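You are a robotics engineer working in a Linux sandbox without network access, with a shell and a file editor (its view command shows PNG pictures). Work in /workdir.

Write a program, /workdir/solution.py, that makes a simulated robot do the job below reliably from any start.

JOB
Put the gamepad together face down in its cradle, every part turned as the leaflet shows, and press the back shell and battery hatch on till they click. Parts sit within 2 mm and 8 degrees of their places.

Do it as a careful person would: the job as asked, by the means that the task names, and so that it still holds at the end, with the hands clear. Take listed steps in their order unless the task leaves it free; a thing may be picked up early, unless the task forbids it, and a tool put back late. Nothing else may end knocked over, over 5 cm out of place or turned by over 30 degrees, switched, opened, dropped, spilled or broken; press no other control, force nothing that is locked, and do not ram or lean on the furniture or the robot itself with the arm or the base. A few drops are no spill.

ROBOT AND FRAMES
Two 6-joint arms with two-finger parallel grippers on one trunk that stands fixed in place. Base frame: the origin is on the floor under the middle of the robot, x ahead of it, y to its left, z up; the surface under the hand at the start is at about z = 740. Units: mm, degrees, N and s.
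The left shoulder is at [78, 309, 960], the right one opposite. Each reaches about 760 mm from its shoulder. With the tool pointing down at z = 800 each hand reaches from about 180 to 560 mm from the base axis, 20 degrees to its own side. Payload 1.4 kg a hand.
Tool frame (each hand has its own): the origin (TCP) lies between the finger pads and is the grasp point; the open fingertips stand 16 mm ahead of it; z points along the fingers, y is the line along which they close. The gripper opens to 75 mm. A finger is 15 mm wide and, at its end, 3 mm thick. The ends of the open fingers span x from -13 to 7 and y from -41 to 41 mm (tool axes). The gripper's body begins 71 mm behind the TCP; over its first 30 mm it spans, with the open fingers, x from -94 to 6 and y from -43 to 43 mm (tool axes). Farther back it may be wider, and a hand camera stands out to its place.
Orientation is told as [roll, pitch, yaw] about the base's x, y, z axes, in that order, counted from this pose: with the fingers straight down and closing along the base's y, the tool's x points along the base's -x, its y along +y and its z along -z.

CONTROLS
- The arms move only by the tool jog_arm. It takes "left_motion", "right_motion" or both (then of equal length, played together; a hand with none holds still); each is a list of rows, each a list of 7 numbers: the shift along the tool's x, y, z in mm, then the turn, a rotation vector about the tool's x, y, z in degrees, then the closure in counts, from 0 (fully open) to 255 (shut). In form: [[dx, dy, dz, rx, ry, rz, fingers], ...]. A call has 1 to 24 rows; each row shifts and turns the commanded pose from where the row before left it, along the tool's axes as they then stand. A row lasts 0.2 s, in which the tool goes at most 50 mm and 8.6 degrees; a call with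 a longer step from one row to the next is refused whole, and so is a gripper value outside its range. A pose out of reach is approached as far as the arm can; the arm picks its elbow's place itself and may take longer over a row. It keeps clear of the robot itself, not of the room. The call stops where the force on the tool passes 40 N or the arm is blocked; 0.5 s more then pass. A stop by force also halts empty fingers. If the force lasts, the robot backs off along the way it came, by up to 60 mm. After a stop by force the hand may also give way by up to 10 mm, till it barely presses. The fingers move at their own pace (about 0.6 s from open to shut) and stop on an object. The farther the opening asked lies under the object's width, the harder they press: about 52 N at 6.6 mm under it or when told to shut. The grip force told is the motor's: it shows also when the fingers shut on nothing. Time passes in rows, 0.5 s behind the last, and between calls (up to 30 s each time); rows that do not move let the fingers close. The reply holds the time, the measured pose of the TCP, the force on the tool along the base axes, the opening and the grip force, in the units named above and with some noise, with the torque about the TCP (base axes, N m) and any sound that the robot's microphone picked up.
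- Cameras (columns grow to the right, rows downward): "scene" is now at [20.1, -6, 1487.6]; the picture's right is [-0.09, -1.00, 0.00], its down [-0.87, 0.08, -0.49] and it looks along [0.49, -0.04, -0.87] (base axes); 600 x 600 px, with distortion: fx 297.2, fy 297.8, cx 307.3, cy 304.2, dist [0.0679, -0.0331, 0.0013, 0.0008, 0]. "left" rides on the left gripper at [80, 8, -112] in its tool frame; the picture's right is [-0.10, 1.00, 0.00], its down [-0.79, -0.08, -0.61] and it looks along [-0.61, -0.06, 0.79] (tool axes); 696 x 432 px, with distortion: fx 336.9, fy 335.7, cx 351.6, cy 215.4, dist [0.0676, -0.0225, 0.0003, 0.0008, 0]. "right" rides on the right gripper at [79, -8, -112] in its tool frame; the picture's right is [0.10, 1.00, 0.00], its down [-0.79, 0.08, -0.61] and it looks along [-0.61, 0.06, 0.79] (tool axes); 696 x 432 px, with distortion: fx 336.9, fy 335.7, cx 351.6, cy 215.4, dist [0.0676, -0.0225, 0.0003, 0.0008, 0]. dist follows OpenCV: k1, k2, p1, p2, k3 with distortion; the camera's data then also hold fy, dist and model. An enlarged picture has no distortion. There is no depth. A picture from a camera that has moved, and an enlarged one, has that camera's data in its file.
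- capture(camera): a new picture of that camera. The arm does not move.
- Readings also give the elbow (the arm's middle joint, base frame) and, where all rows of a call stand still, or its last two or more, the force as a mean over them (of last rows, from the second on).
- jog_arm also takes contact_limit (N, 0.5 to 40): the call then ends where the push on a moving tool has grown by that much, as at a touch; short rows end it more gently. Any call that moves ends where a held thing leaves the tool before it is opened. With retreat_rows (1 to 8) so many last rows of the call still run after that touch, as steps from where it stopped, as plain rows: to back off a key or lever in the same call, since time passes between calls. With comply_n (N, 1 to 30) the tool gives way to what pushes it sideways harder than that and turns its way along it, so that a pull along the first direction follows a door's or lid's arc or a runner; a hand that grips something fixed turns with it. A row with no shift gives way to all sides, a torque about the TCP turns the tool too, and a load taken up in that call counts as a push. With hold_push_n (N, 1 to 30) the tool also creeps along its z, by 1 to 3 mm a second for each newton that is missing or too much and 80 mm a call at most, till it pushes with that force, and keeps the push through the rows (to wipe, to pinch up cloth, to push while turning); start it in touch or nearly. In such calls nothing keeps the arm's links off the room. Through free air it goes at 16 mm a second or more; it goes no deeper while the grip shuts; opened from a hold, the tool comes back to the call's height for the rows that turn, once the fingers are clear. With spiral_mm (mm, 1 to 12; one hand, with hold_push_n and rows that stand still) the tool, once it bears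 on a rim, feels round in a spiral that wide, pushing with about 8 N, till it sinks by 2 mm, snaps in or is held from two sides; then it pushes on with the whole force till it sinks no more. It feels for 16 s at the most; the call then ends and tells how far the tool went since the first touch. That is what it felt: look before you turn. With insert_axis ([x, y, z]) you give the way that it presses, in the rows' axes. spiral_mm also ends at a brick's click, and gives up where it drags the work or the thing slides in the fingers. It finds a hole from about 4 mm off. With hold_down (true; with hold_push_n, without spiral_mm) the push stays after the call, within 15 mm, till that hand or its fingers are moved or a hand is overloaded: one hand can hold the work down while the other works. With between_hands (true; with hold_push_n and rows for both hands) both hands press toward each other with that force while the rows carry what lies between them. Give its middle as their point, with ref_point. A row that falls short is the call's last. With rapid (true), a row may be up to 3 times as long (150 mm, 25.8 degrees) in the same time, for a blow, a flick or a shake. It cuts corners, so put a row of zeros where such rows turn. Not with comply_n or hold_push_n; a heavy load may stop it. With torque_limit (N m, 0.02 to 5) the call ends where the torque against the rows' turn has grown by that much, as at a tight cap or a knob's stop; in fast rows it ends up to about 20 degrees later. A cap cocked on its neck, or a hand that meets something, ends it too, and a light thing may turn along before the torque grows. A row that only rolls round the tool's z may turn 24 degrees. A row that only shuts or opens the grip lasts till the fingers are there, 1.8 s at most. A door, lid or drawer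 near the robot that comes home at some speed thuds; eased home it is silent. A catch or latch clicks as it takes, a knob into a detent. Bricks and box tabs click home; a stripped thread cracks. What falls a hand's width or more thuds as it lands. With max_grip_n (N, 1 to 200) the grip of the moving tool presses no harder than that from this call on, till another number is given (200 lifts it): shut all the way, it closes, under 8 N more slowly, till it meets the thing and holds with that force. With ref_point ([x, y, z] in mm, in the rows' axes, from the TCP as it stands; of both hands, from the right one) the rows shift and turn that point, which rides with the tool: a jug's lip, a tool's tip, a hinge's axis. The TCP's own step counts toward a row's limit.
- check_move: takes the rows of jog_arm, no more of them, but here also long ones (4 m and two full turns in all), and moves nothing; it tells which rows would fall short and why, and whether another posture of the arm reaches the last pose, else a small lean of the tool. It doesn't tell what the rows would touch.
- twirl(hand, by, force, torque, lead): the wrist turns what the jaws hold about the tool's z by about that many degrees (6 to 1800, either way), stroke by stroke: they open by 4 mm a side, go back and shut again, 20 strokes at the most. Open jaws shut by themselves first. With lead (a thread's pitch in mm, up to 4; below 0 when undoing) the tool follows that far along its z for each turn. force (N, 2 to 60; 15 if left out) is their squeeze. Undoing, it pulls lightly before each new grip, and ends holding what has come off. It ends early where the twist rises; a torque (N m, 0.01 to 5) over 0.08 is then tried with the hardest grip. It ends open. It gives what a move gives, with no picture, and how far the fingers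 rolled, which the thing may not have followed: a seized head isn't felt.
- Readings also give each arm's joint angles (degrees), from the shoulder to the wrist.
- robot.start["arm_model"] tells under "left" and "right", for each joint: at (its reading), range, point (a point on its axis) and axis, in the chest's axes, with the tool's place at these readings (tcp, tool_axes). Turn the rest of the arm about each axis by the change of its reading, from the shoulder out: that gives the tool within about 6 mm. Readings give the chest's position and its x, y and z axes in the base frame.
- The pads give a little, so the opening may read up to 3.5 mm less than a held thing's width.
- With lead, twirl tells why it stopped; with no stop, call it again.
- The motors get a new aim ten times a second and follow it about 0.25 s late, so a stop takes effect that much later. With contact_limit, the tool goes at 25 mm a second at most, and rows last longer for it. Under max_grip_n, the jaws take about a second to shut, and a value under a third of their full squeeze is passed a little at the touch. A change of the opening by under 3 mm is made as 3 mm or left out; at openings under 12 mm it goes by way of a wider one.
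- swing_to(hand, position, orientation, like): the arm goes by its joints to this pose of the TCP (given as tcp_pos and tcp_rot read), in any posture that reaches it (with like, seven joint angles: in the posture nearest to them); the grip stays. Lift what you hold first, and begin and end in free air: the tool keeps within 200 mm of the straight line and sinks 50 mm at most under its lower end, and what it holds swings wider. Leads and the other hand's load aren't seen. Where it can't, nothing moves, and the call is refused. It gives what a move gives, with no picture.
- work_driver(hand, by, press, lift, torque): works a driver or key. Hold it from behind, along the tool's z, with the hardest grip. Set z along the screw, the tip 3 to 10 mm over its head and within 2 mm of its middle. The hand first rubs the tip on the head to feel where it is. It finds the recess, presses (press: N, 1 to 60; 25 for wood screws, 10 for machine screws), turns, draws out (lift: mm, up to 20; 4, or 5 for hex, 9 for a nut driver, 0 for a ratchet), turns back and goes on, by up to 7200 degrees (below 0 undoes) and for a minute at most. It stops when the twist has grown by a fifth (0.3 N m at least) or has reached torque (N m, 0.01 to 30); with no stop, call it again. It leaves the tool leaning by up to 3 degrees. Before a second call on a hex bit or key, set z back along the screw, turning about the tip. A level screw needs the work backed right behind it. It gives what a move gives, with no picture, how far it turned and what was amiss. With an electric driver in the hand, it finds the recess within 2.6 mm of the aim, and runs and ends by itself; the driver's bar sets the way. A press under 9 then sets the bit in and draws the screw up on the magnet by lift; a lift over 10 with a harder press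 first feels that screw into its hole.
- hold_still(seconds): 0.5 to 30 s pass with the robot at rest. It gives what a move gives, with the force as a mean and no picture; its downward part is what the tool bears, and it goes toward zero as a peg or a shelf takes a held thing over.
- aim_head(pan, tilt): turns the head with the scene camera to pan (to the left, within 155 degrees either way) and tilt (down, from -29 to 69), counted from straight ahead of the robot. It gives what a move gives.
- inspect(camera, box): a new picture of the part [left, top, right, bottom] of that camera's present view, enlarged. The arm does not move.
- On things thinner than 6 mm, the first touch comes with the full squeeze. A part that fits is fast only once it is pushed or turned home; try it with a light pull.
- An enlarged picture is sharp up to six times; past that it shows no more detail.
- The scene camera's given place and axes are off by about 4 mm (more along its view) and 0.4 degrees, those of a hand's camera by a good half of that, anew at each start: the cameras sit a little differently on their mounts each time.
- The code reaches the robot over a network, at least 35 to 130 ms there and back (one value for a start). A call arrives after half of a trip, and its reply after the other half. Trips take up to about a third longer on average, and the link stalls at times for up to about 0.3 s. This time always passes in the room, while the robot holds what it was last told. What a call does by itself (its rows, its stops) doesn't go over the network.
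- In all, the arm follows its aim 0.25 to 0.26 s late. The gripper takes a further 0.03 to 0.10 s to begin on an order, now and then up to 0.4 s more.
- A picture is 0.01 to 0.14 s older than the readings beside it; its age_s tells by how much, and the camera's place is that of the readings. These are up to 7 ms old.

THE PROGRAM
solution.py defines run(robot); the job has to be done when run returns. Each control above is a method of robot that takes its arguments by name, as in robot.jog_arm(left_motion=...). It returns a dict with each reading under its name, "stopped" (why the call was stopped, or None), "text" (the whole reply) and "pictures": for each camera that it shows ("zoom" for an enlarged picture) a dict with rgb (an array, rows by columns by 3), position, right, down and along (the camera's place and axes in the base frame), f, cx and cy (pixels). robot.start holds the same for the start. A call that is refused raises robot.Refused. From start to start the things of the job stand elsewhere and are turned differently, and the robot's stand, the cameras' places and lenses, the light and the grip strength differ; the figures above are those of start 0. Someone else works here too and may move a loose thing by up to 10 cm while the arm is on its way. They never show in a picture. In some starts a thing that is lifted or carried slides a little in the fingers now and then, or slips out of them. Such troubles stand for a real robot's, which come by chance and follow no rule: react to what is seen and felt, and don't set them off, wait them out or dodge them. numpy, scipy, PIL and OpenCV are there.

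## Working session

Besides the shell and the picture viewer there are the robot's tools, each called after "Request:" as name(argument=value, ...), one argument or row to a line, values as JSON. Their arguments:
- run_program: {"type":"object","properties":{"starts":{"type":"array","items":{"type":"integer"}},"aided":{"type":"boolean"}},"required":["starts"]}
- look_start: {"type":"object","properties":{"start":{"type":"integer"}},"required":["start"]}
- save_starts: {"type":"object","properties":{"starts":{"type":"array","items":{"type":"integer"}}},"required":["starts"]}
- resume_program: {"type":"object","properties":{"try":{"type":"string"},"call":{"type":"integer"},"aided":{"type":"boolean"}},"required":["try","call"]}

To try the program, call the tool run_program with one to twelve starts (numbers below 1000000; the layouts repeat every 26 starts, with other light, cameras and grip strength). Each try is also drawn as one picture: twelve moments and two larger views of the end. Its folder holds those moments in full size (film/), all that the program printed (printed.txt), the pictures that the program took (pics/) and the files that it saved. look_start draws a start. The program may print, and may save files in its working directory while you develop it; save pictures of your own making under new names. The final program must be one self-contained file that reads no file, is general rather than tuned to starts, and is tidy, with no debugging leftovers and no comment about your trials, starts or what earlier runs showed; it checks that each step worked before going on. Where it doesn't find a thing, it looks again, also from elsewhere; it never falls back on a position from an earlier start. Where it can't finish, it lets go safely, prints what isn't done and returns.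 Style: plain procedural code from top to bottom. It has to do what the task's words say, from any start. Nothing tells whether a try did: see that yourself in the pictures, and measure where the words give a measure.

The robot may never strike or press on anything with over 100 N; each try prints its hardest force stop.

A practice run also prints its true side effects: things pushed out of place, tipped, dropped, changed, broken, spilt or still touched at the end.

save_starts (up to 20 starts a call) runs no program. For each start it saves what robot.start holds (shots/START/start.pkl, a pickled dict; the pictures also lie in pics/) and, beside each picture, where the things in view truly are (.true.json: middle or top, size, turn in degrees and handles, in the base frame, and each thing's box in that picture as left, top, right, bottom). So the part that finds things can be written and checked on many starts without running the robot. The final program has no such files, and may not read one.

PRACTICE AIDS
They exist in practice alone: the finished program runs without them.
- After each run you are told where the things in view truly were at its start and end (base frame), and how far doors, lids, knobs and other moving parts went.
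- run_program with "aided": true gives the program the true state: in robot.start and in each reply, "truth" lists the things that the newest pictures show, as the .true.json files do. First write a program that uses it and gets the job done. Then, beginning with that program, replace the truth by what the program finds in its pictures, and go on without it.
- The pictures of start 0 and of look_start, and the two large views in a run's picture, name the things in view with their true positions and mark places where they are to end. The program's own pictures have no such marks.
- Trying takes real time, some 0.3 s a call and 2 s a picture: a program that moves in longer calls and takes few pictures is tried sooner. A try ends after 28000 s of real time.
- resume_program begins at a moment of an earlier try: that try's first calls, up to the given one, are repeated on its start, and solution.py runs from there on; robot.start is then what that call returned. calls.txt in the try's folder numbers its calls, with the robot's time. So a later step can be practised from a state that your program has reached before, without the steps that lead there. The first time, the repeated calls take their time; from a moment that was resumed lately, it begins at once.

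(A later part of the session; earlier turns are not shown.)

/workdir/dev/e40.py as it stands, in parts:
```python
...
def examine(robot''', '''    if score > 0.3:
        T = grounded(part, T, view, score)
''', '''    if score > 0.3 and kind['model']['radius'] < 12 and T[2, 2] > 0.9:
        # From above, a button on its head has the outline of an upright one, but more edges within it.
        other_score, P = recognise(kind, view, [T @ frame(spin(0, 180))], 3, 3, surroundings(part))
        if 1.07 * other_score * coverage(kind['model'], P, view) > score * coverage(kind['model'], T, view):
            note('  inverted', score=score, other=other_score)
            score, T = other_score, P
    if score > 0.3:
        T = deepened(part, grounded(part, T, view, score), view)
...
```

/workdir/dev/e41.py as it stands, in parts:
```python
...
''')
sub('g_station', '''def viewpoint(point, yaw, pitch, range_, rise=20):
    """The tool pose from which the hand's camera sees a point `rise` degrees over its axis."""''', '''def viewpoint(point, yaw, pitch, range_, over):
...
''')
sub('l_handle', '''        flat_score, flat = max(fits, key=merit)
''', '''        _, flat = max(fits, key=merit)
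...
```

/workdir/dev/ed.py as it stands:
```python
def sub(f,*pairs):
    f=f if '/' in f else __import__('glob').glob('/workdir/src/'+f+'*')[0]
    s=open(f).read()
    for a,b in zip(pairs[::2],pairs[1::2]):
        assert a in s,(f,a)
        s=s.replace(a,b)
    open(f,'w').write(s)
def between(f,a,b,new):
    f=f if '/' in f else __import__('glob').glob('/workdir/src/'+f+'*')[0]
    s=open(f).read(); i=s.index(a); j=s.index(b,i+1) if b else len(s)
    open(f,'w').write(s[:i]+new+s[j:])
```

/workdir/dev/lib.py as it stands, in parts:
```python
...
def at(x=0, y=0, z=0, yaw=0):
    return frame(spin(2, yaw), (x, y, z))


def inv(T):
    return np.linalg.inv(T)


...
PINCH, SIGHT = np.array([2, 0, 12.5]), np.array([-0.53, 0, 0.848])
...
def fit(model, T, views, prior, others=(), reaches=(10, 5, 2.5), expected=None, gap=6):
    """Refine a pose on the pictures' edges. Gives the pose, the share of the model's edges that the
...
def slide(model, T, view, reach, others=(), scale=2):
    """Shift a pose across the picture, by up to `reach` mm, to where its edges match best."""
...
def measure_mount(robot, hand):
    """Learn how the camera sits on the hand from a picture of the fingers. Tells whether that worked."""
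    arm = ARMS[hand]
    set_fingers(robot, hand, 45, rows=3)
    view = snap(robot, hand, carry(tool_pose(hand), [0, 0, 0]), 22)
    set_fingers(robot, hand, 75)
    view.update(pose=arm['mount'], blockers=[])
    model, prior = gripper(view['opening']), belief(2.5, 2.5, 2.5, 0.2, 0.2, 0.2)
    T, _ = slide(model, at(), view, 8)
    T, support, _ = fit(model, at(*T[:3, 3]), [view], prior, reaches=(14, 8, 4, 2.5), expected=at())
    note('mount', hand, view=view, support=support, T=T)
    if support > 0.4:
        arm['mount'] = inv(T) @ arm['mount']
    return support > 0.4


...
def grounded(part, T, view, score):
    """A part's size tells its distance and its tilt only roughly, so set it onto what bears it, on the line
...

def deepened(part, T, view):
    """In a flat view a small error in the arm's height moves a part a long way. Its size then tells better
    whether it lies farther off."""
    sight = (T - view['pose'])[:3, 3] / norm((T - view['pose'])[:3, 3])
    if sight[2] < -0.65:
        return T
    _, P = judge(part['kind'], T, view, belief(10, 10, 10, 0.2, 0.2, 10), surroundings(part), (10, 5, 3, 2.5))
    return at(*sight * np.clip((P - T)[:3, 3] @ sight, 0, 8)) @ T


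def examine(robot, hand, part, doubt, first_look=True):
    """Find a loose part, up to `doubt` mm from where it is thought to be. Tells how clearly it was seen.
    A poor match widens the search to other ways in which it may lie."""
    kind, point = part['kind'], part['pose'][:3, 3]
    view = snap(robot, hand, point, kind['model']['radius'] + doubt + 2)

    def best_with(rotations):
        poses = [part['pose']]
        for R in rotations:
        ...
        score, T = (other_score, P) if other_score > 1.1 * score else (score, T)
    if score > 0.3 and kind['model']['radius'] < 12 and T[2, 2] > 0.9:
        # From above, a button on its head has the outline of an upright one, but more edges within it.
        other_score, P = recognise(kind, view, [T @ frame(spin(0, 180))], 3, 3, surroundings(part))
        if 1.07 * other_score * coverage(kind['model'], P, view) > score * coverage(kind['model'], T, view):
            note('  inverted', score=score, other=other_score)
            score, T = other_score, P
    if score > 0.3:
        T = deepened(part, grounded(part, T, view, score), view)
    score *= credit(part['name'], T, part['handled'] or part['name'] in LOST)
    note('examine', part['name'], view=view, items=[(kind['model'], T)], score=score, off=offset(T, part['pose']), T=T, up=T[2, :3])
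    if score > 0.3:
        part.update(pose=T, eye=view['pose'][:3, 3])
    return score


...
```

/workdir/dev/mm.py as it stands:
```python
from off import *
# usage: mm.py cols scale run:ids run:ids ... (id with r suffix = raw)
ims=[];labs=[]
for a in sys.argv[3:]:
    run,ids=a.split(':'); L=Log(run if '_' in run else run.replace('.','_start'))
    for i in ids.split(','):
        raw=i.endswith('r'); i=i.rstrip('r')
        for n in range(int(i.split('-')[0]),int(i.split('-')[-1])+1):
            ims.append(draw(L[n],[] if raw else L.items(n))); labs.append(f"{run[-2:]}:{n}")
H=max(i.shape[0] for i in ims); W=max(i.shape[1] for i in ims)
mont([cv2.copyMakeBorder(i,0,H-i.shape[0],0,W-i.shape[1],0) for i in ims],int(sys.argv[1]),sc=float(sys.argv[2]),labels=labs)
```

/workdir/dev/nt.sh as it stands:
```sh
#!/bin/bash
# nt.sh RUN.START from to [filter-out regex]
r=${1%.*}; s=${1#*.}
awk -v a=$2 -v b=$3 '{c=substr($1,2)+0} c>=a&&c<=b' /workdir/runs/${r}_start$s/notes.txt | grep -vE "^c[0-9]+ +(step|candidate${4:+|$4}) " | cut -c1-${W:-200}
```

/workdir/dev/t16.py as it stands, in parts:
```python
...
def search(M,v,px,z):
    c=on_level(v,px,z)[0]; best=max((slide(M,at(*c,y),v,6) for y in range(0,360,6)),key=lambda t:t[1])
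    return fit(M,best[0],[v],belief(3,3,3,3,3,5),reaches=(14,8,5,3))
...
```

```bash
cd /workdir/dev; python3 - <<'EOF'
from ed import *
sub('g_station', '''    T, _ = slide(model, at(), view, 8)
    T, support, _ = fit(model, at(*T[:3, 3]), [view], prior, reaches=(14, 8, 4, 2.5), expected=at())
''', '''    starts = [slide(model, at(*SIGHT * farther), view, 8)[0] for farther in range(-14, 15, 2)]
    fits = [fit(model, at(*T[:3, 3]), [view], prior, reaches=(14, 8, 4, 2.5), expected=at()) for T in starts]
    T, support, _ = max(fits, key=lambda f: f[1])
''', '''    if support > 0.4:
        arm['mount'] = inv(T) @ arm['mount']
    return support > 0.4
''', '''    if support > 0.57:
        arm['mount'] = inv(T) @ arm['mount']
    return support > 0.57
''')
EOF
cd ..; python3 - <<'EOF'
import glob,re
for f in sorted(glob.glob('runs/042*/notes.txt')):
    L=open(f).read().split('\n'); last=None
    for i,l in enumerate(L):
        if ' examine ' in l:
            last=None
            if 'chosen=' in L[i-1]:
                z=float(re.search(r'T=\[(.*?)\]',l)[1].split()[2]); c=float(L[i-1].split('chosen=')[1])
                if abs(z-c)>0.1: last=(l[:5],l.split()[2],round(z-c,2),re.search(r'T=\[(.*?)\]',l)[1].split()[:3])
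        if ' closed ' in l and last:
            print(f[5:16],last,l[5:30],L[i+1][5:130])
EOF
```

```text
042_start33 ('c171 ', 'green', -0.16, ['397.41', '301.01', '756.42']) closed 0.00 13.20 force=0 TROUBLE the fingers did not close on the green button
042_start34 ('c228 ', 'purple', 0.45, ['411.64', '411.13', '757.51']) closed 12.20 13.20 force= held #75 score=0.56 off=[1.55 -0.04 -0.03 -0.02 1.78 -0.01] free=0.60 slid=[1.54 0.03 0.19 0.03 4.59 0.04]
042_start34 ('c334 ', 'menu', 0.24, ['427.99', '203.17', '756.35']) closed 8.60 9.00 force=8. held #102 score=0.50 off=[-0.29 -0.02 -0.75 -0.05 -1.49 0.01] free=0.58 slid=[-0.11 0 -1.21 -0.15 -4.07 0.06]
042_start34 ('c502 ', 'shoulder', 0.33, ['436.63', '57.96', '756.81']) closed 11.50 11.80 force= held #151 score=0.18 off=[-0.64 0.01 0.29 0.17 0.8 0.02] free=0.43 slid=[-0.63 3.89 0.37 0.75 1.01 -0.34]
042_start35 ('c240 ', 'menu', -0.89, ['388.84', '146.04', '753.58']) closed 14.30 15.00 force= held #82 score=0.48 off=[-0.75 0.01 -0.23 0.11 0.39 -0.17] free=0.49 slid=[-0.35 -0.05 -0.77 0.17 1.59 -0.39]
042_start35 ('c470 ', 'direction', 0.12, ['631.16', '405.72', '757.13']) closed 29.40 31.00 force= held #138 score=0.43 off=[2.42 -0.09 -1.37 0.05 -0.19 -0.08] free=0.45 slid=[2.78 -0.05 -1.96 -0.03 0.18 -0.21]
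042_start35 ('c895 ', 'motor', -1.59, ['673.4', '-54.03', '747.74']) closed 17.40 18.00 force= held #260 score=0.41 off=[-2.43 -0.06 -0.46 0.03 -0.04 -0.06] free=0.42 slid=[-2.71 -0.02 -0.07 -0.01 -0.63 -0]
042_start35 ('c916 ', 'motor', -0.97, ['388.7', '-2.22', '758.31']) closed 17.40 18.00 force= held #265 score=0.66 off=[-0.69 -0.01 0.22 0.13 0.02 -0.03] free=0.66 slid=[-0.75 -0.03 0.29 0.24 -0.01 0.01]
042_start36 ('c63 e', 'yellow', -0.79, ['667.39', '297.06', '756.25']) losed 12.20 13.20 force=1 eld #35 score=0.38 off=[-1.09 -0.02 -1.29 0.02 0.15 -0.04] free=0.39 slid=[-0.97 -0.01 -1.49 0.05 0.4 -0.01]
042_start36 ('c222 ', 'menu', -1.24, ['572.51', '45.55', '754.85']) closed 14.40 15.00 force= held #77 score=0.23 off=[-1.7 -0.05 -1.12 0.04 0.2 -0.06] free=0.52 slid=[-2.56 -0.03 -2.66 0.11 -1.77 -0.23]
042_start36 ('c269 ', 'menu', 0.28, ['425.18', '309.86', '756.38']) closed 8.00 9.00 force=32 held #91 score=0.58 off=[0.8 0.03 -0.16 -0.01 0.44 0.05] free=0.60 slid=[1.01 0.03 -0.42 0.09 1.14 0.2]
042_start36 ('c334 ', 'direction', -0.44, ['603.33', '90.16', '756.52']) closed 29.40 31.00 force= held #109 score=0.65 off=[-0.18 -0.04 -0.17 0.24 -0.01 -0.06] free=0.65 slid=[-0.14 -0.05 -0.23 0.43 0.03 0.08]
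042_start36 ('c669 ', 'large', -0.41, ['595.31', '180.8', '758.99']) closed 39.50 40.00 force= held #264 score=0.45 off=[-0.87 -0.04 -1.18 -2.74 -0.23 1.38] free=0.46 slid=[-0.85 -0.02 -1.21 -3.04 -0.24 1.34]
042_start36 ('c748 ', 'small', -0.8, ['660.13', '220.02', '758.61']) closed 41.20 42.00 force= held #285 score=0.59 off=[-0.08 -0.07 -0.3 -0.19 -0.13 0.1] free=0.59 slid=[-0.07 -0.06 -0.31 -0.23 -0.12 0.08]
042_start36 ('c903 ', 'circuit', -0.73, ['646.32', '-10.75', '757.81']) closed 23.20 23.80 force= held #326 score=0.52 off=[0.18 -0.26 0.23 0.63 -0.08 -0.11] free=0.49 slid=[14.05 -0.7 4.51 -0.6 23.59 1.08]
042_start37 ('c442 ', 'large', -0.14, ['555.3', '126.09', '759.52']) closed 39.60 40.00 force= held #139 score=0.57 off=[0.93 0.03 -1.85 2.25 0.04 -0.62] free=0.57 slid=[0.97 0.02 -1.91 2.55 0.07 -0.55]
042_start37 ('c674 ', 'circuit', -0.12, ['603.9', '-64.58', '758.45']) closed 23.00 23.80 force= held #203 score=0.55 off=[0.35 -0.13 -0.03 0.21 -0.24 -0.02] free=0.55 slid=[0.36 -0.15 -0.03 0.18 -0.23 -0.05]
042_start38 ('c194 ', 'menu', -0.57, ['647.06', '128.56', '745.51']) closed 14.10 15.00 force= held #72 score=0.47 off=[0.04 0.07 -0.06 -0.12 -0.79 0.19] free=0.47 slid=[0.11 0.08 -0.18 -0.16 -0.95 0.38]
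042_start41 ('c104 ', 'yellow', -0.96, ['400.53', '-0.31', '755.62']) closed 12.20 13.20 force= held #52 score=0.39 off=[0.1 -0.04 0.24 0.01 0.09 0.01] free=0.42 slid=[0.64 0.01 1.52 0.03 10.39 0.05]
042_start41 ('c378 ', 'direction', 0.1, ['506.86', '419.19', '757.12']) closed 30.00 31.00 force= held #128 score=0.71 off=[1.19 0 -1.53 -0.1 0.2 -0.35] free=0.72 slid=[1.43 0.04 -1.9 -0.25 0.46 -0.57]
042_start42 ('c929 ', 'hatch', 0.35, ['446.27', '-224.16', '758.85']) closed 59.50 59.90 force= held #279 score=0.44 off=[0.55 -0.05 0.45 0.11 1.26 0.09] free=0.41 slid=[0.41 -0.04 0.77 0.14 0.76 0.15]
042_start43 ('c188 ', 'menu', 0.22, ['287.87', '117.19', '756.33']) closed 8.00 9.00 force=34 held #71 score=0.33 off=[0.79 -0.07 0.09 0.03 -0.21 -0.05] free=0.38 slid=[1.34 -0.04 -0.32 0.12 4.5 -0.08]
042_start43 ('c493 ', 'motor', -0.4, ['592.01', '23.46', '747.51']) closed 17.50 18.00 force= held #164 score=0.60 off=[-0.21 -0 0.37 0.08 -0.05 0.02] free=0.60 slid=[-0.31 -0.01 0.51 0.12 -0.12 0.01]
042_start44 ('c181 ', 'purple', 0.37, ['509.16', '139.68', '757.42']) closed 12.90 13.20 force= held #67 score=0.22 off=[0.33 -0.41 0.22 0.11 -0.1 -0.02] free=0.23 slid=[0.76 -0.41 -0.32 0.83 -3.19 -0.1]
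042_start44 ('c216 ', 'menu', -0.74, ['596.01', '45.95', '755.35']) closed 14.30 15.00 force= held #77 score=0.38 off=[0.06 -0.09 -1.68 0.21 -0.99 -0.32] free=0.40 slid=[0.38 -0.06 -2.21 0.4 -1.31 -0.59]
042_start44 ('c268 ', 'menu', -0.18, ['703.54', '131.35', '745.91']) closed 14.30 15.00 force= held #91 score=0.39 off=[-0.78 -0 -0.5 0.02 -0.84 -0.03] free=0.39 slid=[-0.77 0 -0.53 0.14 -1.24 -0.12]
042_start44 ('c387 ', 'direction', -0.76, ['450.48', '235.9', '757.74']) closed 29.50 31.00 force= held #120 score=0.47 off=[0.61 -0.15 -0.04 0.3 0.16 -0.13] free=0.47 slid=[0.62 -0.16 -0.06 0.63 0.19 0.24]
042_start44 ('c468 ', 'shoulder', -0.59, ['635.26', '248.99', '755.87']) closed 11.60 11.80 force= held #141 score=0.70 off=[0.06 -0.08 -0.43 0.16 0.13 -0.03] free=0.70 slid=[0.11 -0.11 -0.52 0.42 0.17 -0.04]
042_start44 ('c638 ', 'small', -0.27, ['626.39', '165.65', '759.18']) closed 41.30 42.00 force= held #188 score=0.54 off=[-1.69 -0.05 -1.39 -1.45 -0.22 1.26] free=0.54 slid=[-1.65 -0.03 -1.47 -1.79 -0.22 1.11]
042_start44 ('c763 ', 'circuit', -0.54, ['613.6', '-65.97', '757.96']) closed 23.00 23.80 force= held #224 score=0.38 off=[1.66 -0.3 0.12 0.48 -1.92 0.19] free=0.55 slid=[-0.52 -0.03 -3.49 0.14 -13.33 -0.01]
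042_start44 ('c949 ', 'hatch', 0.4, ['435.15', '-281.02', '758.82']) closed 59.60 59.90 force= held #268 score=0.58 off=[0.31 0.08 -0.09 0.26 -0.11 0.76] free=0.58 slid=[0.38 0.04 -0.19 0.51 -0.06 0.91]
042_start51 ('c200 ', 'purple', 0.42, ['530.13', '232.9', '757.48']) closed 12.40 13.20 force= held #70 score=0.35 off=[1.64 -0.03 0.05 -0.02 1.23 -0] free=0.40 slid=[1.56 0.08 0.8 -0.2 7.97 -0.06]
042_start51 ('c780 ', 'back', -0.23, ['630.27', '-98.28', '749.7']) closed 54.40 55.30 force= held #229 score=0.58 off=[0.79 -0.16 -0.58 0.27 -0.44 0.4] free=0.56 slid=[0.79 -0.55 -0.68 0.11 -0.68 0.59]
042_start76 ('c180 ', 'purple', -2.26, ['600.06', '3.87', '754.79']) closed 12.30 13.20 force= held #67 score=0.10 off=[-0.15 0.03 -0.01 0 0.63 0] free=0.37 slid=[-3.14 -0.06 -3.99 -0.06 0.32 0.17]
042_start76 ('c239 ', 'menu', -0.23, ['640.82', '246.38', '755.87']) closed 7.80 9.00 force=35 held #85 score=0.41 off=[0.97 0.02 -0.21 -0.2 -0.38 0.01] free=0.41 slid=[1.18 0.05 -0.56 -0.36 -0.23 0]
042_start76 ('c392 ', 'shoulder', -1.42, ['660.49', '47.97', '755.04']) closed 25.50 26.00 force= held #125 score=0.45 off=[-0.1 -0.07 -0.32 0.05 -0.96 -0.12] free=0.48 slid=[-0.3 -0.1 1.25 -0.06 8.45 -0.15]
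042_start76 ('c655 ', 'small', -0.23, ['667.38', '169.43', '759.22']) closed 41.20 42.00 force= held #195 score=0.50 off=[0.53 -0.01 0.2 2.21 0.18 -2.71] free=0.42 slid=[0.32 0.49 -1.14 -0.03 -3.61 -3.74]
042_start76 ('c811 ', 'circuit', -1.92, ['654.92', '-62.28', '756.61']) closed 23.00 23.80 force= held #239 score=0.35 off=[0.52 -0.49 -0.22 0.38 3.02 -0.03] free=0.47 slid=[-2.85 -0 -4.77 0.05 -11.36 -0.24]
```

```bash
cd /workdir/dev; python3 - <<'EOF'
from ed import *
between('l_handle','def deepened(','def examine(','')
sub('l_handle','T = deepened(part, grounded(part, T, view, score), view)','T = grounded(part, T, view, score)')
EOF
cd ..; grep -n "inverted" runs/042*/notes.txt | cut -c1-120; W=190 dev/nt.sh 042.35 293 395 "step\|sink\|plan\|flat" | grep -v " step \|sink\| flat" | head -90
```

```text
runs/042_start33/notes.txt:745:c551   inverted score=0.30 other=0.21
runs/042_start42/notes.txt:151:c95   inverted score=0.62 other=0.63
c293 base #92 support=0.62 off=[-0.29 -0.26 1.11 0.02 -0.03 -0.01] total=[0.52 -0.12 1.11 0.02 -0.03 0.13]
c293 SEAT menu button #92 score=0.79 off=[0.32 0.43 0 -0.01 -0.15 0.38] free=0.79 free_off=[-0.03 0.25 -0.43 -0.09 2.22 0.08]
c293 SEATED
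c293 STEP menu button
c295 examine menu button #93 score=0.60 off=[-1.89 -2.24 -0 0.27 -0.14 -1.62] T=[652.19 359.55 756.11 -0.03 0 85.6] up=[-0 -0 1]
c295 plan menu button left True cost=12.06 pick=3.61 lift=2.50 width=9.00 q=[6.74 65.62 54.68 29.29 96.26 9.14] lean=[-30.02 -0.02]
c298 examine menu button #94 score=0.59 off=[3.4 -0.73 0.02 1.03 -0.2 0.71] T=[655.58 358.82 756.13 0.66 -0.93 86.3] up=[0.02 -0 1]
c298 plan menu button left True cost=13.35 pick=4.91 lift=2.50 width=9.00 q=[6.22 66.22 53.56 29.44 94.79 8.57] lean=[-30.14 1.03]
c307 before closing #95 off=[0.57 -0.12 0.24 0.25 -0.18 -0.83] gap=22.40
c308 closed 8.40 9.00 force=8.70
c310 held #96 score=0.37 off=[1.85 -0.31 0.55 -0.32 0.13 0.09] free=0.47 slid=[3.62 0.11 -2.16 -1.34 0.04 0.14]
c310 insert menu button cost=8.41 lift=0.00 q=[-19.18 43.09 94.12 31.16 119.31 67.28] slant=62.32
c312 base #97 support=0.63 off=[0.12 0.13 -0.54 -0.1 0.08 -0.01] total=[0.65 0.02 -0.54 -0.1 0.08 0.12]
c312 held #97 score=0.59 off=[1.85 0.03 0.68 -0.24 -0.39 0.08] free=0.55 slid=[3.03 0.03 -0.09 -0.53 5.85 0.15]
c312 observed [2.13 -0.26 19.61 -0.37 -0.39 0.07]
c314 base #98 support=0.63 off=[-0.1 -0.06 -0.44 -0.15 0.08 -0] total=[0.55 -0.04 -0.44 -0.15 0.08 0.12]
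c314 held #98 score=0.56 off=[1.94 -0 0.58 -0.2 -0.32 0] free=0.52 slid=[3.34 0.04 -0.19 -0.82 7.75 0.15]
c314 observed [2.78 -0.37 11.3 0.01 -0.29 0.05]
c317 base #99 support=0.64 off=[0.58 0.23 0.19 -0.11 -0.09 -0.07] total=[1.12 0.19 0.19 -0.11 -0.09 0.04]
c317 held #99 score=0.55 off=[1.92 0.03 0.6 -0.2 -0.32 0.05] free=0.62 slid=[2.74 0.09 -0.86 -1.19 0.39 0.4]
c317 observed [1.73 -1.27 10.65 -0.29 -0.09 0.21]
c319 dipped [-0.05 -0.1 5.66 0.06 0.47 0.34]
c323 base #100 support=0.64 off=[-0.24 -0.21 -0.82 -0.1 -0.01 -0.02] total=[0.88 -0.02 -0.82 -0.1 -0.01 0.02]
c323 held #100 score=0.56 off=[1.65 -0.43 0.78 0.1 0.34 -0.09] free=0.35 slid=[3.04 -0.17 2.25 -0.5 -13.58 -0.04]
c323 observed [1.6 -0.77 3.91 0.61 0.39 0.35]
c323 BLOCKED beside=1.77 height=3.91
c326 base #101 support=0.64 off=[-0.09 0.04 -0.23 -0.07 -0.06 0.03] total=[0.79 0.02 -0.23 -0.07 -0.06 0.05]
c326 held #101 score=0.46 off=[1.75 -0.11 0.58 -0.18 0.62 -0.03] free=0.46 slid=[5.1 -0.13 -0.44 0.03 22.67 0.53]
c326 observed [1.35 -0.07 7.35 0.5 -0.64 0.02]
c331 base #102 support=0.64 off=[0.06 -0.29 0.26 -0.14 -0.1 -0.08] total=[0.85 -0.27 0.26 -0.14 -0.1 -0.03]
c331 held #102 score=0.49 off=[1.79 -0.13 0.5 -0.23 0.66 -0.06] free=0.56 slid=[3.14 -0.08 -0.63 -0.55 6.75 0.11]
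c331 observed [0.86 0.16 7.43 0.51 -0.37 0.62]
c334 dipped [0.56 -0.05 6.59 0.46 -0.19 0.77]
c338 base #103 support=0.64 off=[-0.18 0.25 -0.98 -0.03 -0.05 -0.01] total=[0.67 -0.02 -0.98 -0.03 -0.05 -0.04]
c338 held #103 score=0.54 off=[1.56 -0.43 0.76 0.09 1.18 -0.14] free=0.35 slid=[2.17 -0.21 2.82 -0.34 -17.76 -0.23]
c338 observed [1.3 -0.92 3.88 0.82 -0.01 0.72]
c338 BLOCKED beside=1.59 height=3.88
c341 base #104 support=0.64 off=[0.02 0.21 -0.62 -0.11 -0 0.05] total=[0.69 0.19 -0.62 -0.11 -0 0.01]
c341 held #104 score=0.53 off=[1.68 -0.12 0.58 -0.13 1.38 -0.05] free=0.52 slid=[3.28 -0.17 -0.34 -0.16 10.67 -0.16]
c341 observed [2.58 -1.28 11.04 0.28 -0.87 -0.25]
c347 base #105 support=0.63 off=[0.57 -0.2 0.36 -0.12 -0.1 0.03] total=[1.26 -0.02 0.36 -0.12 -0.1 0.04]
c347 held #105 score=0.55 off=[1.69 -0.11 0.6 -0.09 1.19 -0.09] free=0.60 slid=[2.56 -0.06 -0.9 -0.53 2.73 0.1]
c347 observed [2.18 -2.33 11.4 -0.25 -0.38 0.53]
c352 dipped [-0.26 -1.27 5.68 0.07 0.26 0.21]
c356 base #106 support=0.65 off=[-0.33 0.25 -0.68 -0.08 -0.1 -0.03] total=[0.93 0.24 -0.68 -0.08 -0.1 0.01]
c356 held #106 score=0.55 off=[1.51 -0.43 0.76 0.09 1.64 -0.12] free=0.43 slid=[1.16 -0.2 2.74 -0.42 -22.48 -0.28]
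c356 observed [0.33 -3.04 2.73 0.13 0.37 0.09]
c356 BLOCKED beside=3.06 height=2.73
c359 base #107 support=0.64 off=[-0.37 -0.34 -0.38 -0.12 0.03 0.03] total=[0.56 -0.1 -0.38 -0.12 0.03 0.04]
c359 held #107 score=0.52 off=[1.59 -0.11 0.71 -0.13 1.05 -0.02] free=0.57 slid=[2.06 -0.07 -0.17 -0.37 2.85 0.24]
c359 observed [4.58 1.09 11.93 -0.86 -1.22 -0.16]
c362 base #108 support=0.64 off=[0.46 -0.28 0.58 -0.15 -0.11 -0.13] total=[1.02 -0.39 0.58 -0.15 -0.11 -0.09]
c362 held #108 score=0.54 off=[1.63 -0.09 0.61 -0.08 1.63 -0.06] free=0.50 slid=[3.7 -0.1 -0.46 0.2 14.06 -0.22]
c362 observed [2.57 0.37 12.06 -0.61 -0.16 1.27]
c363 dipped [0.17 1.18 5.79 -0.35 0.61 1.27]
c367 base #109 support=0.63 off=[-0.19 0.38 -0.93 -0.05 -0.05 0.04] total=[0.83 -0 -0.93 -0.05 -0.05 -0.05]
c367 held #109 score=0.51 off=[1.45 -0.41 0.8 0.03 1.99 -0.09] free=0.52 slid=[4.23 -0.08 -1.47 -0.2 14.43 0.06]
c367 observed [0.57 0.22 4.01 -0.15 0.63 1.25]
c367 BLOCKED beside=0.61 height=4.01
c370 base #110 support=0.62 off=[-0.1 -0.07 -0.17 -0.2 -0.01 0.09] total=[0.72 -0.07 -0.17 -0.2 -0.01 0.04]
c370 held #110 score=0.46 off=[1.58 -0.08 0.54 -0.15 1.77 -0.01] free=0.51 slid=[2.29 -0.05 -0.59 -0.78 3.38 0.12]
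c370 observed [3.31 0.09 9.52 -0.09 -0.85 -0.11]
c373 base #111 support=0.64 off=[0.63 0.27 0.69 -0.12 -0.09 -0.02] total=[1.35 0.2 0.69 -0.12 -0.09 0.02]
c373 held #111 score=0.53 off=[1.57 -0.09 0.63 -0.11 1.73 -0.08] free=0.60 slid=[2.58 -0.02 -1.09 -0.72 3.59 0.12]
c373 observed [2.29 -0.75 9.59 -0.35 -0.34 0.42]
c377 dipped [0.58 -0.19 4.91 -0.21 0.09 0.43]
c381 base #112 support=0.62 off=[-0.34 0.07 -0.9 -0.03 -0.08 -0] total=[1.01 0.27 -0.9 -0.03 -0.08 0.02]
c381 held #112 score=0.43 off=[1.65 -0.12 0.6 -0.17 0.96 -0.03] free=0.55 slid=[3.78 -0.11 -0.74 -0.31 13.95 0.09]
c381 observed [3.12 -0.91 4.3 -1.22 -0.44 0.43]
c381 BLOCKED beside=3.25 height=4.30
c384 base #113 support=0.64 off=[-0.21 -0.2 -0.29 -0.22 -0.01 0.08] total=[0.8 0.07 -0.29 -0.22 -0.01 0.1]
c384 held #113 score=0.51 off=[1.59 -0.08 0.59 -0.13 1.78 -0.07] free=0.56 slid=[2.57 -0.02 -1.06 -0.74 3.51 0.06]
c384 observed [1.99 -1.09 9.55 0.85 -0.82 0.03]
c387 base #114 support=0.64 off=[0.52 -0.08 0.39 -0.2 -0.04 -0.07] total=[1.31 -0.01 0.39 -0.2 -0.03 0.02]
c387 held #114 score=0.52 off=[1.54 -0.07 0.56 -0.08 1.26 -0.07] free=0.62 slid=[2.77 -0.13 -0.05 -0.48 9.29 -0.41]
c387 observed [0.35 -0.53 9.31 0.47 -0.52 -0.28]
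c388 dipped [-1.78 0.22 4.41 0.66 0.05 -0.28]
c392 base #115 support=0.64 off=[-0.65 0.39 -0.87 -0.11 0.05 0.05] total=[0.66 0.37 -0.87 -0.11 0.05 0.07]
c392 held #115 score=0.56 off=[1.47 -0.12 0.65 -0.16 2.37 -0.07] free=0.49 slid=[6.66 -0.11 -0.87 0.07 29.16 0.47]
c392 observed [-0.29 -0.58 3.79 1.62 -0.28 -0.28]
c392 BLOCKED beside=0.64 height=3.79
c393 NOT DONE
c393 put down cost=8.74 pose=[389.28 147.57 756.1 0 0 120] lift=0.30 tilt=0
```

```bash
cd /workdir; W=170 dev/nt.sh 042.42 283 365 | grep -v " step \|sink\|candidate\| base " | head -40; echo; W=170 dev/nt.sh 042.36 357 610 | grep -v " step \|sink\|candidate\| base \| flat\|observed\|tumbled" | head -70
```

```text
c283 SEAT menu button #91 score=0.42 off=[0.19 -0.22 0.01 0.03 0.01 0.95] free=0.44 free_off=[-0.68 -0.15 0.91 0.42 4.04 1.34]
c283 SEATED
c283 STEP menu button
c285   flat scores=[0.58 0.26] free=0.58 tilt=[-1.49 -0.74 0] dz=[-0.2 15.77] chosen=756.10
c285 examine menu button #92 score=0.58 off=[-1.57 4.11 -0.03 0.2 0.44 90.51] T=[382.95 36.23 756.1 0 -0 101.64] up=[0 0 1]
c285 TROUBLE no grasp reaches the menu button
c290   tumbled score=0.13 other=0.53
c290 examine menu button #93 score=0.53 off=[1.43 -2.11 1.44 48.16 19.82 104.33] T=[384.39 34.12 757.54 -51.9 28.12 -137.98] up=[0.5 -0.49 0.71]
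c290 TROUBLE no grasp reaches the menu button
c295   tumbled score=0.40 other=0.44
c295   flat scores=[0.18 0.24] free=0.40 tilt=[-0.59 -1.42 0] dz=[0.14 16.11] chosen=756.80
c295 examine menu button #94 score=0.40 off=[-1.75 3.47 -0.54 -146.68 60.88 66.69] T=[382.64 37.59 757 -111.6 -139.34 0.67] up=[0.02 -0.02 -1]
c298   tumbled score=0.36 other=0.66
c298 examine menu button #95 score=0.66 off=[-0.04 -2.01 1.25 -162.43 -33.32 -49.26] T=[382.61 35.58 758.25 34.39 -16.49 -76.58] up=[-0.14 0.56 0.82]
c298 TROUBLE no grasp reaches the menu button
c303   tumbled score=0.08 other=0.42
c303 examine menu button #96 score=0.42 off=[3.36 -4.95 -0.33 -14.13 -0.92 -4.25] T=[385.97 30.62 757.92 22.69 -27.73 -76.94] up=[0.1 0.54 0.84]
c306   tumbled score=0.27 other=0.12
c306 examine menu button #97 score=0.27 off=[1.48 3.4 -1.5 -22.02 40.12 90.79] T=[387.44 34.03 756.42 -5.12 12.51 12.25] up=[-0.22 -0.06 0.97]
c322   tumbled score=0.46 other=0.42
c322   flat scores=[0.32] free=0.46 tilt=[-7.66 -5.33 0] dz=[0.47] chosen=756.10
c322 examine menu button #109 score=0.46 off=[-0.15 0.51 0.11 8.2 5.51 1.28] T=[409.62 180.66 756.22 10.23 -5.14 122.62] up=[0.16 0.01 0.99]
c322 plan menu button left True cost=3.96 pick=1.35 lift=1.51 width=15.00 q=[-22.99 44.51 93.29 45.52 91 37.2] lean=[-0.63 -0.3]
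c326   flat scores=[0.55] free=0.61 tilt=[1.29 -0.23 0] dz=[0.93] chosen=756.10
c326 examine menu button #110 score=0.61 off=[0.82 -0.9 -0.12 -7.7 -5.32 -0.34] T=[410.44 179.76 756.1 0.02 -0.01 122.6] up=[0 -0 1]
c326 plan menu button left True cost=4.11 pick=1.50 lift=1.51 width=15.00 q=[-20.72 37.97 104.23 33.43 96.3 39.38] lean=[-9.98 0]
c332 before closing #111 off=[-0.44 0.46 -0.58 0.07 0.26 0.06] gap=27.00
c333 closed 14.40 15.00 force=11.10
c335 held #112 score=0.64 off=[-1.07 -0.09 -0.76 0.28 -0.85 -0.4] free=0.65 slid=[-0.96 -0.11 -0.9 0.62 -0.23 -1]
c335 insert menu button cost=2.98 lift=1.48 q=[-29.36 60.58 60.86 54.65 86.04 -25.24] slant=40.95
c337 held #113 score=0.35 off=[-1.05 -0.16 -0.63 0.25 0.24 -0.31] free=0.74 slid=[-11.11 0.14 -6.97 0.42 -32.26 -0.74]
c337 SLID
c337 observed [9.41 -1.24 26.32 -0.41 -31.4 0.16]
c337 insert menu button cost=inf lift=0.00 q=[-36.84 42.61 106.7 15.28 78.16 149.45] slant=9.54
c337 NOT DONE
c337 put down cost=7.74 pose=[383.7 348.55 756.1 0 0 -75] lift=0.30 tilt=0
c340 held #114 score=0.16 off=[-0.16 0.2 0.08 0.07 0.03 -0.11] free=0.23 slid=[7.74 -0.27 9.9 0.18 37.84 0.15]
c348   flat scores=[0.49] free=0.50 tilt=[0.18 0.94 -0] dz=[-2.48] chosen=754.48
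c348 examine menu button #115 score=0.50 off=[2.89 -6.89 -2.89 -87.11 -23.16 -0.4] T=[385.8 341.13 754.48 -58.61 -75.47 -58.59] up=[1 -0 -0]
c348 plan menu button left False cost=14.68 pick=1.85 lift=2.49 width=15.00 q=[30.3 45.41 111.84 37.46 123.44 -67.56] lean=[35.01 0.01]

c357 SEAT direction pad #114 score=0.70 off=[0.57 -0.16 -0 0.05 0.25 -0.1] free=0.71 free_off=[0.39 -0.1 0.13 0.06 0.5 5.42]
c357 SEATED
c357 STEP shoulder button
c359 examine shoulder button #115 score=0.40 off=[0.73 0.2 -0.63 3.05 125.63 -128.54] T=[514.88 140.86 756.02 68.19 -69.97 68.19] up=[1 0 0]
c361 examine shoulder button #116 score=0.39 off=[1.31 3.05 0.01 -0.01 -0.03 -1.07] T=[516.19 143.91 756.03 67.38 -70.48 67.43] up=[1 -0 0]
c374 examine shoulder button #127 score=0.75 off=[-1.02 1.62 -0.14 0.49 -0.44 -0.2] T=[555.24 296.29 756.47 0.05 0.08 -97.63] up=[-0 -0 1]
c374 plan shoulder button left True cost=11.39 pick=4.21 lift=5.00 width=26.00 q=[0.48 66.23 50.82 67.02 107.86 98.37] lean=[-19.92 -0.02]
c378 examine shoulder button #128 score=0.75 off=[0.29 -0.39 0 -0.14 0 0.23] T=[555.53 295.9 756.47 -0.05 -0.04 -97.4] up=[0 -0 1]
c378 plan shoulder button left True cost=10.88 pick=3.70 lift=5.00 width=26.00 q=[0.49 66.28 50.73 66.99 108.02 98.14] lean=[-20.06 -0.01]
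c384 before closing #129 off=[0.22 0.23 0.79 0.05 -0.11 0.11] gap=38.60
c385 closed 25.60 26.00 force=9.90
c387 held #130 score=0.64 off=[-0.37 -0.1 -0.07 0.21 0.14 -0.54] free=0.64 slid=[-0.35 -0.09 -0.1 0.11 0.17 -0.67]
c387 insert shoulder button cost=5.00 lift=4.01 q=[-27.64 65.33 49.7 47.65 79.48 -26.23] slant=52.09
c390 held #131 score=0.55 off=[-0.28 -0.12 -0.18 0.19 -0.03 -0.43] free=0.55 slid=[-0.25 -0.11 -0.24 0.12 -0.07 -0.57]
c392 held #132 score=0.53 off=[-0.23 -0.11 -0.3 0.22 -0.09 -0.49] free=0.53 slid=[-0.21 -0.1 -0.32 0.12 -0.07 -0.64]
c395 held #133 score=0.54 off=[-0.23 -0.1 -0.3 0.2 -0.1 -0.51] free=0.54 slid=[-0.19 -0.09 -0.35 0.06 -0.11 -0.69]
c396 dipped [0.04 0.18 10.02 -0.08 -0.18 -0.54]
c399 held #134 score=0.51 off=[-0.22 -0.08 -0.36 0.2 -0.18 -0.49] free=0.52 slid=[-0.18 -0.06 -0.42 -0.03 -0.18 -0.72]
c403 SEAT shoulder button #135 score=0.69 off=[0.33 0.54 0.02 0.05 -0.17 0.33] free=0.69 free_off=[0.15 0.58 0.24 0.27 -0.46 0.54]
c403 SEATED
c403 STEP shoulder button
c406 examine shoulder button #136 score=0.42 off=[13.4 -10.81 1.79 -10.64 2.69 86.83] T=[420.67 -216.11 764.96 76 35.32 37.39] up=[-0.04 0.99 0.14]
c408 examine shoulder button #137 score=0.22 off=[-6.48 -3.22 -9.91 -92.77 35.21 -108.42] T=[414.19 -219.33 755.05 1.32 -0.65 -90.96] up=[-0.01 0.02 1]
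c421 examine shoulder button #148 score=0.42 off=[13.55 -10.48 1.34 -9.53 2.2 85.8] T=[420.84 -215.95 764.47 76.93 34.8 37.43] up=[-0.03 0.99 0.13]
c423 examine shoulder button #149 score=0.30 off=[-2.26 -2.83 -1.34 -42.71 -55.56 -159.5] T=[418.57 -218.78 763.13 2.22 -93.42 -67.34] up=[0.72 0.69 0.06]
c434 examine shoulder button #158 score=0.40 off=[11.6 3.43 4.14 -104.66 -5.83 -14.27] T=[411.4 -298.68 763.42 27.5 -119.73 -114.23] up=[-0.07 1 -0.06]
c436 examine shoulder button #159 score=0.23 off=[-5.99 14.98 -8.51 95.64 15.23 -6.08] T=[405.41 -283.69 754.91 13.26 6.24 -179.17] up=[-0.15 -0.07 0.99]
c459 examine shoulder button #168 score=0.27 off=[5.69 -1.65 7.41 20.81 -3.84 -178.58] T=[401.03 336.33 754.33 21.9 -0.85 -178.6] up=[-0.24 0.01 0.97]
c461 examine shoulder button #169 score=0.32 off=[-0.2 -3.53 7.94 83.88 -11.69 10.12] T=[395.14 334.44 754.85 81.96 -10.99 10.11] up=[0.24 0.96 0.13]
c461 plan shoulder button right False cost=18.57 pick=3.37 lift=5.36 width=11.80 q=[8.21 40.41 98.6 41.1 92.09 48.54] lean=[-3.07 -2.11]
c465 examine shoulder button #170 score=0.33 off=[-4.13 6.81 1.05 -22.43 -1.35 -2.64] T=[416.54 -209.3 766 55.21 37.5 27.46] up=[-0.29 0.87 0.41]
c465 TROUBLE no grasp reaches the shoulder button
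c470 examine shoulder button #171 score=0.28 off=[-12.22 9.79 -12.15 47.51 -75.22 127.81] T=[404.32 -199.51 753.85 -2.81 -4.07 179.91] up=[-0.03 -0.05 1]
c472 examine shoulder button #172 score=0.31 off=[4.25 -9.37 -1.63 -1.93 3.22 -0.2] T=[420.79 -218.67 764.37 54.37 40.65 25.1] up=[-0.35 0.85 0.39]
c485 examine shoulder button #183 score=0.31 off=[-8.57 -1.68 -9.1 -82.97 26.49 28.2] T=[398.95 -206.81 754.07 5.1 -4.46 1.19] up=[0.08 0.09 0.99]
c487 examine shoulder button #184 score=0.22 off=[16.25 -4.5 7.56 81.21 -39.43 -15.11] T=[415.2 -211.31 761.62 85.37 -45.05 -15.81] up=[0.3 0.95 -0.11]
c498 examine shoulder button #193 score=0.28 off=[-0.03 16.82 -0.53 18.68 0.44 7.12] T=[393.51 130.3 757.74 5.93 -24.59 0.82] up=[0.42 0.1 0.9]
c500 examine shoulder button #194 score=0.22 off=[11.79 0.99 -8.28 46.23 -21.65 -170.84] T=[405.33 114.47 749.99 8.16 -0.04 -179.63] up=[-0.09 0 1]
c521 examine shoulder button #203 score=0.26 off=[6.91 -0.66 -2.7 -0.42 -8.5 87.39] T=[429.24 -336.54 753.44 -84.9 46.75 81.42] up=[-0.99 -0.16 0.06]
c523 examine shoulder button #204 score=0.30 off=[2.53 16.81 0.34 -108.03 -58.33 -125.49] T=[424.86 -319.07 756.48 0.04 0.03 -150.39] up=[-0 -0 1]
c523 plan shoulder button right True cost=14.25 pick=4.65 lift=5.00 width=26.00 q=[13.34 22.99 137.19 -9.74 90.14 10.74] lean=[-29.4 5.04]
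c526 examine shoulder button #205 score=0.18 off=[5.15 -4.94 1.49 63.84 -68.5 67.76] T=[404.1 -211.75 755.56 70.29 -70.26 70.35] up=[1 -0.02 -0.02]
c526 TROUBLE the shoulder button is not where it was
c531 examine shoulder button #206 score=0.24 off=[18.96 -7.76 0.36 85.32 -14.07 -32.53] T=[417.91 -214.57 754.43 88.82 -20.08 -34.69] up=[-0.16 0.99 0.01]
c534 examine shoulder button #207 score=0.29 off=[1.07 16.34 -8.18 -1.68 6.71 -1.12] T=[400.02 -190.46 745.88 3.43 2.21 -0.16] up=[-0.04 0.06 1]
c548 examine shoulder button #218 score=0.27 off=[0.34 14.56 -0.32 4.65 2.73 2.8] T=[394.3 -68.21 758.13 -9.99 -22.15 -1.03] up=[0.38 -0.17 0.91]
c551 examine shoulder button #219 score=0.24 off=[7.25 -11.9 -13.04 12.67 22.27 3.19] T=[401.21 -94.67 745.41 -2.34 -2.5 0.24] up=[0.04 -0.04 1]
c563 examine shoulder button #228 score=0.28 off=[5.12 9.62 -12.89 -11.27 23.36 -2.89] T=[398.89 26.46 745.29 3.27 -1.53 0.1] up=[0.03 0.06 1]
c566 examine shoulder button #229 score=0.28 off=[1.5 -10.4 2.28 24.02 8.67 8.01] T=[395.26 6.44 760.46 39.93 -15.68 5.01] up=[0.28 0.62 0.73]
c588 examine shoulder button #238 score=0.61 off=[1 1.29 -0.15 0.63 -0.41 -1.95] T=[514.25 141.22 756.48 -0.02 -0.01 -92.31] up=[0 -0 1]
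c588 plan shoulder button left False cost=13.34 pick=3.02 lift=0.00 width=26.00 q=[-23.49 62.06 59.08 57.82 93.24 68.41] lean=[-5.02 -0.01]
c591 examine shoulder button #239 score=0.70 off=[0.41 -1.33 0.03 -0.04 -0 -0.15] T=[514.67 139.89 756.51 -0.05 -0.05 -92.46] up=[0 -0 1]
c591 plan shoulder button left False cost=11.83 pick=1.50 lift=0.00 width=26.00 q=[-23.61 62.28 58.65 58.02 93.28 68.45] lean=[-5.06 -0]
c597 before closing #240 off=[-0.32 0.33 0.6 -0.05 -0.1 -0.04] gap=39.00
c598 closed 25.60 26.00 force=11.00
c600 held #241 score=0.56 off=[0.89 -0.05 -1.12 -0.08 0.16 0.05] free=0.57 slid=[1.16 -0.01 -1.55 -0.15 -0.07 -0.01]
c600 NOT DONE
c600 put down cost=10.33 pose=[435.15 9.94 756.48 -0 -0 -135] lift=0.30 tilt=0
c602 held #242 score=0.58 off=[0.83 -0.06 -1.03 -0.01 0.09 -0.01] free=0.58 slid=[1.18 0 -1.57 -0.1 -0.18 -0.12]
c609 examine shoulder button #243 score=0.54 off=[-2.36 1.16 -0.02 0.26 -0.16 0.05] T=[431.93 8.61 756.48 0 0.01 -135.26] up=[-0 -0 1]
c609 plan shoulder button right True cost=5.06 pick=1.52 lift=0.00 width=11.80 q=[50.99 62.54 64.91 54.93 107.6 -85.56] lean=[19.99 -0.01]
```

```bash
cd /workdir; grep "candidate shoulder" runs/042_start36/notes.txt | head -8 | cut -c1-150; grep "candidate menu\|candidate motor" runs/042_start42/notes.txt | head -12 | cut -c1-150; cd dev; python3 mm.py 4 0.55 042.36:115,115r,116,238 042.42:92,93,95,109
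```

```text
c58 candidate shoulder button score=0.61 T=[514.14 140.67 756.65 -1.23 -0.8 -91.56] colour=0.85
c58 candidate shoulder button score=0.42 T=[420.38 -213.16 755.85 -39.5 83.08 39.77] colour=0.68
c58 candidate shoulder button score=0.55 T=[556.38 294.81 756.64 -1.02 -0.33 -97.31] colour=0.70
c58 candidate shoulder button score=0.32 T=[556.61 -194.02 756.64 -0.68 -0.84 -163.75] colour=0.47
c58 candidate shoulder button score=0.31 T=[399.88 125.75 756.52 0.45 -0.44 -179.9] colour=0.26
c58 candidate shoulder button score=0.30 T=[395.93 -227 756.33 0.18 0.04 -14.55] colour=0.53
c58 candidate shoulder button score=0.32 T=[398.11 341.99 759.04 40.22 21.58 -171.04] colour=0.37
c58 candidate shoulder button score=0.33 T=[399.8 -300.34 759.12 39.99 22.52 -169.93] colour=0.40
c59 candidate motor score=0.53 T=[383.7 -43.3 758.02 0.07 0.54 -73.41] colour=0.78
c59 candidate motor score=0.56 T=[381.01 33.13 757.97 -0.01 -0.14 -79.37] colour=0.73
c59 candidate motor score=0.25 T=[359.25 279.07 760.89 141.21 -22.03 -92.48] colour=0.18
c59 candidate motor score=0.24 T=[358.69 -263.53 760.01 99.07 -77.25 -65.53] colour=0.33
c59 candidate motor score=0.18 T=[362.24 256.27 759.13 -69.36 -67.93 69.25] colour=0.08
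c59 candidate motor score=0.24 T=[735.43 -373.59 748.03 0.57 0.34 135.49] colour=0.41
c59 candidate motor score=0.17 T=[356.62 405.96 759.02 -76.85 -56.18 55.58] colour=0.25
c59 candidate motor score=0.10 T=[444.92 159.98 768.05 89.79 -2.49 -1.96] colour=0.28
c59 candidate motor score=0.28 T=[716.51 289.33 749.11 20.12 -117.54 -117.15] colour=0.45
c59 candidate motor score=0.17 T=[449.72 -18.39 759.18 -91.33 -0.59 1.12] colour=0.27
c59 candidate motor score=0.10 T=[404.92 133.1 774.05 0.29 -0.89 1.99] colour=0.50
c59 candidate motor score=0.22 T=[408.52 175.14 759.16 28.87 -112.22 -109.7] colour=0.22
```

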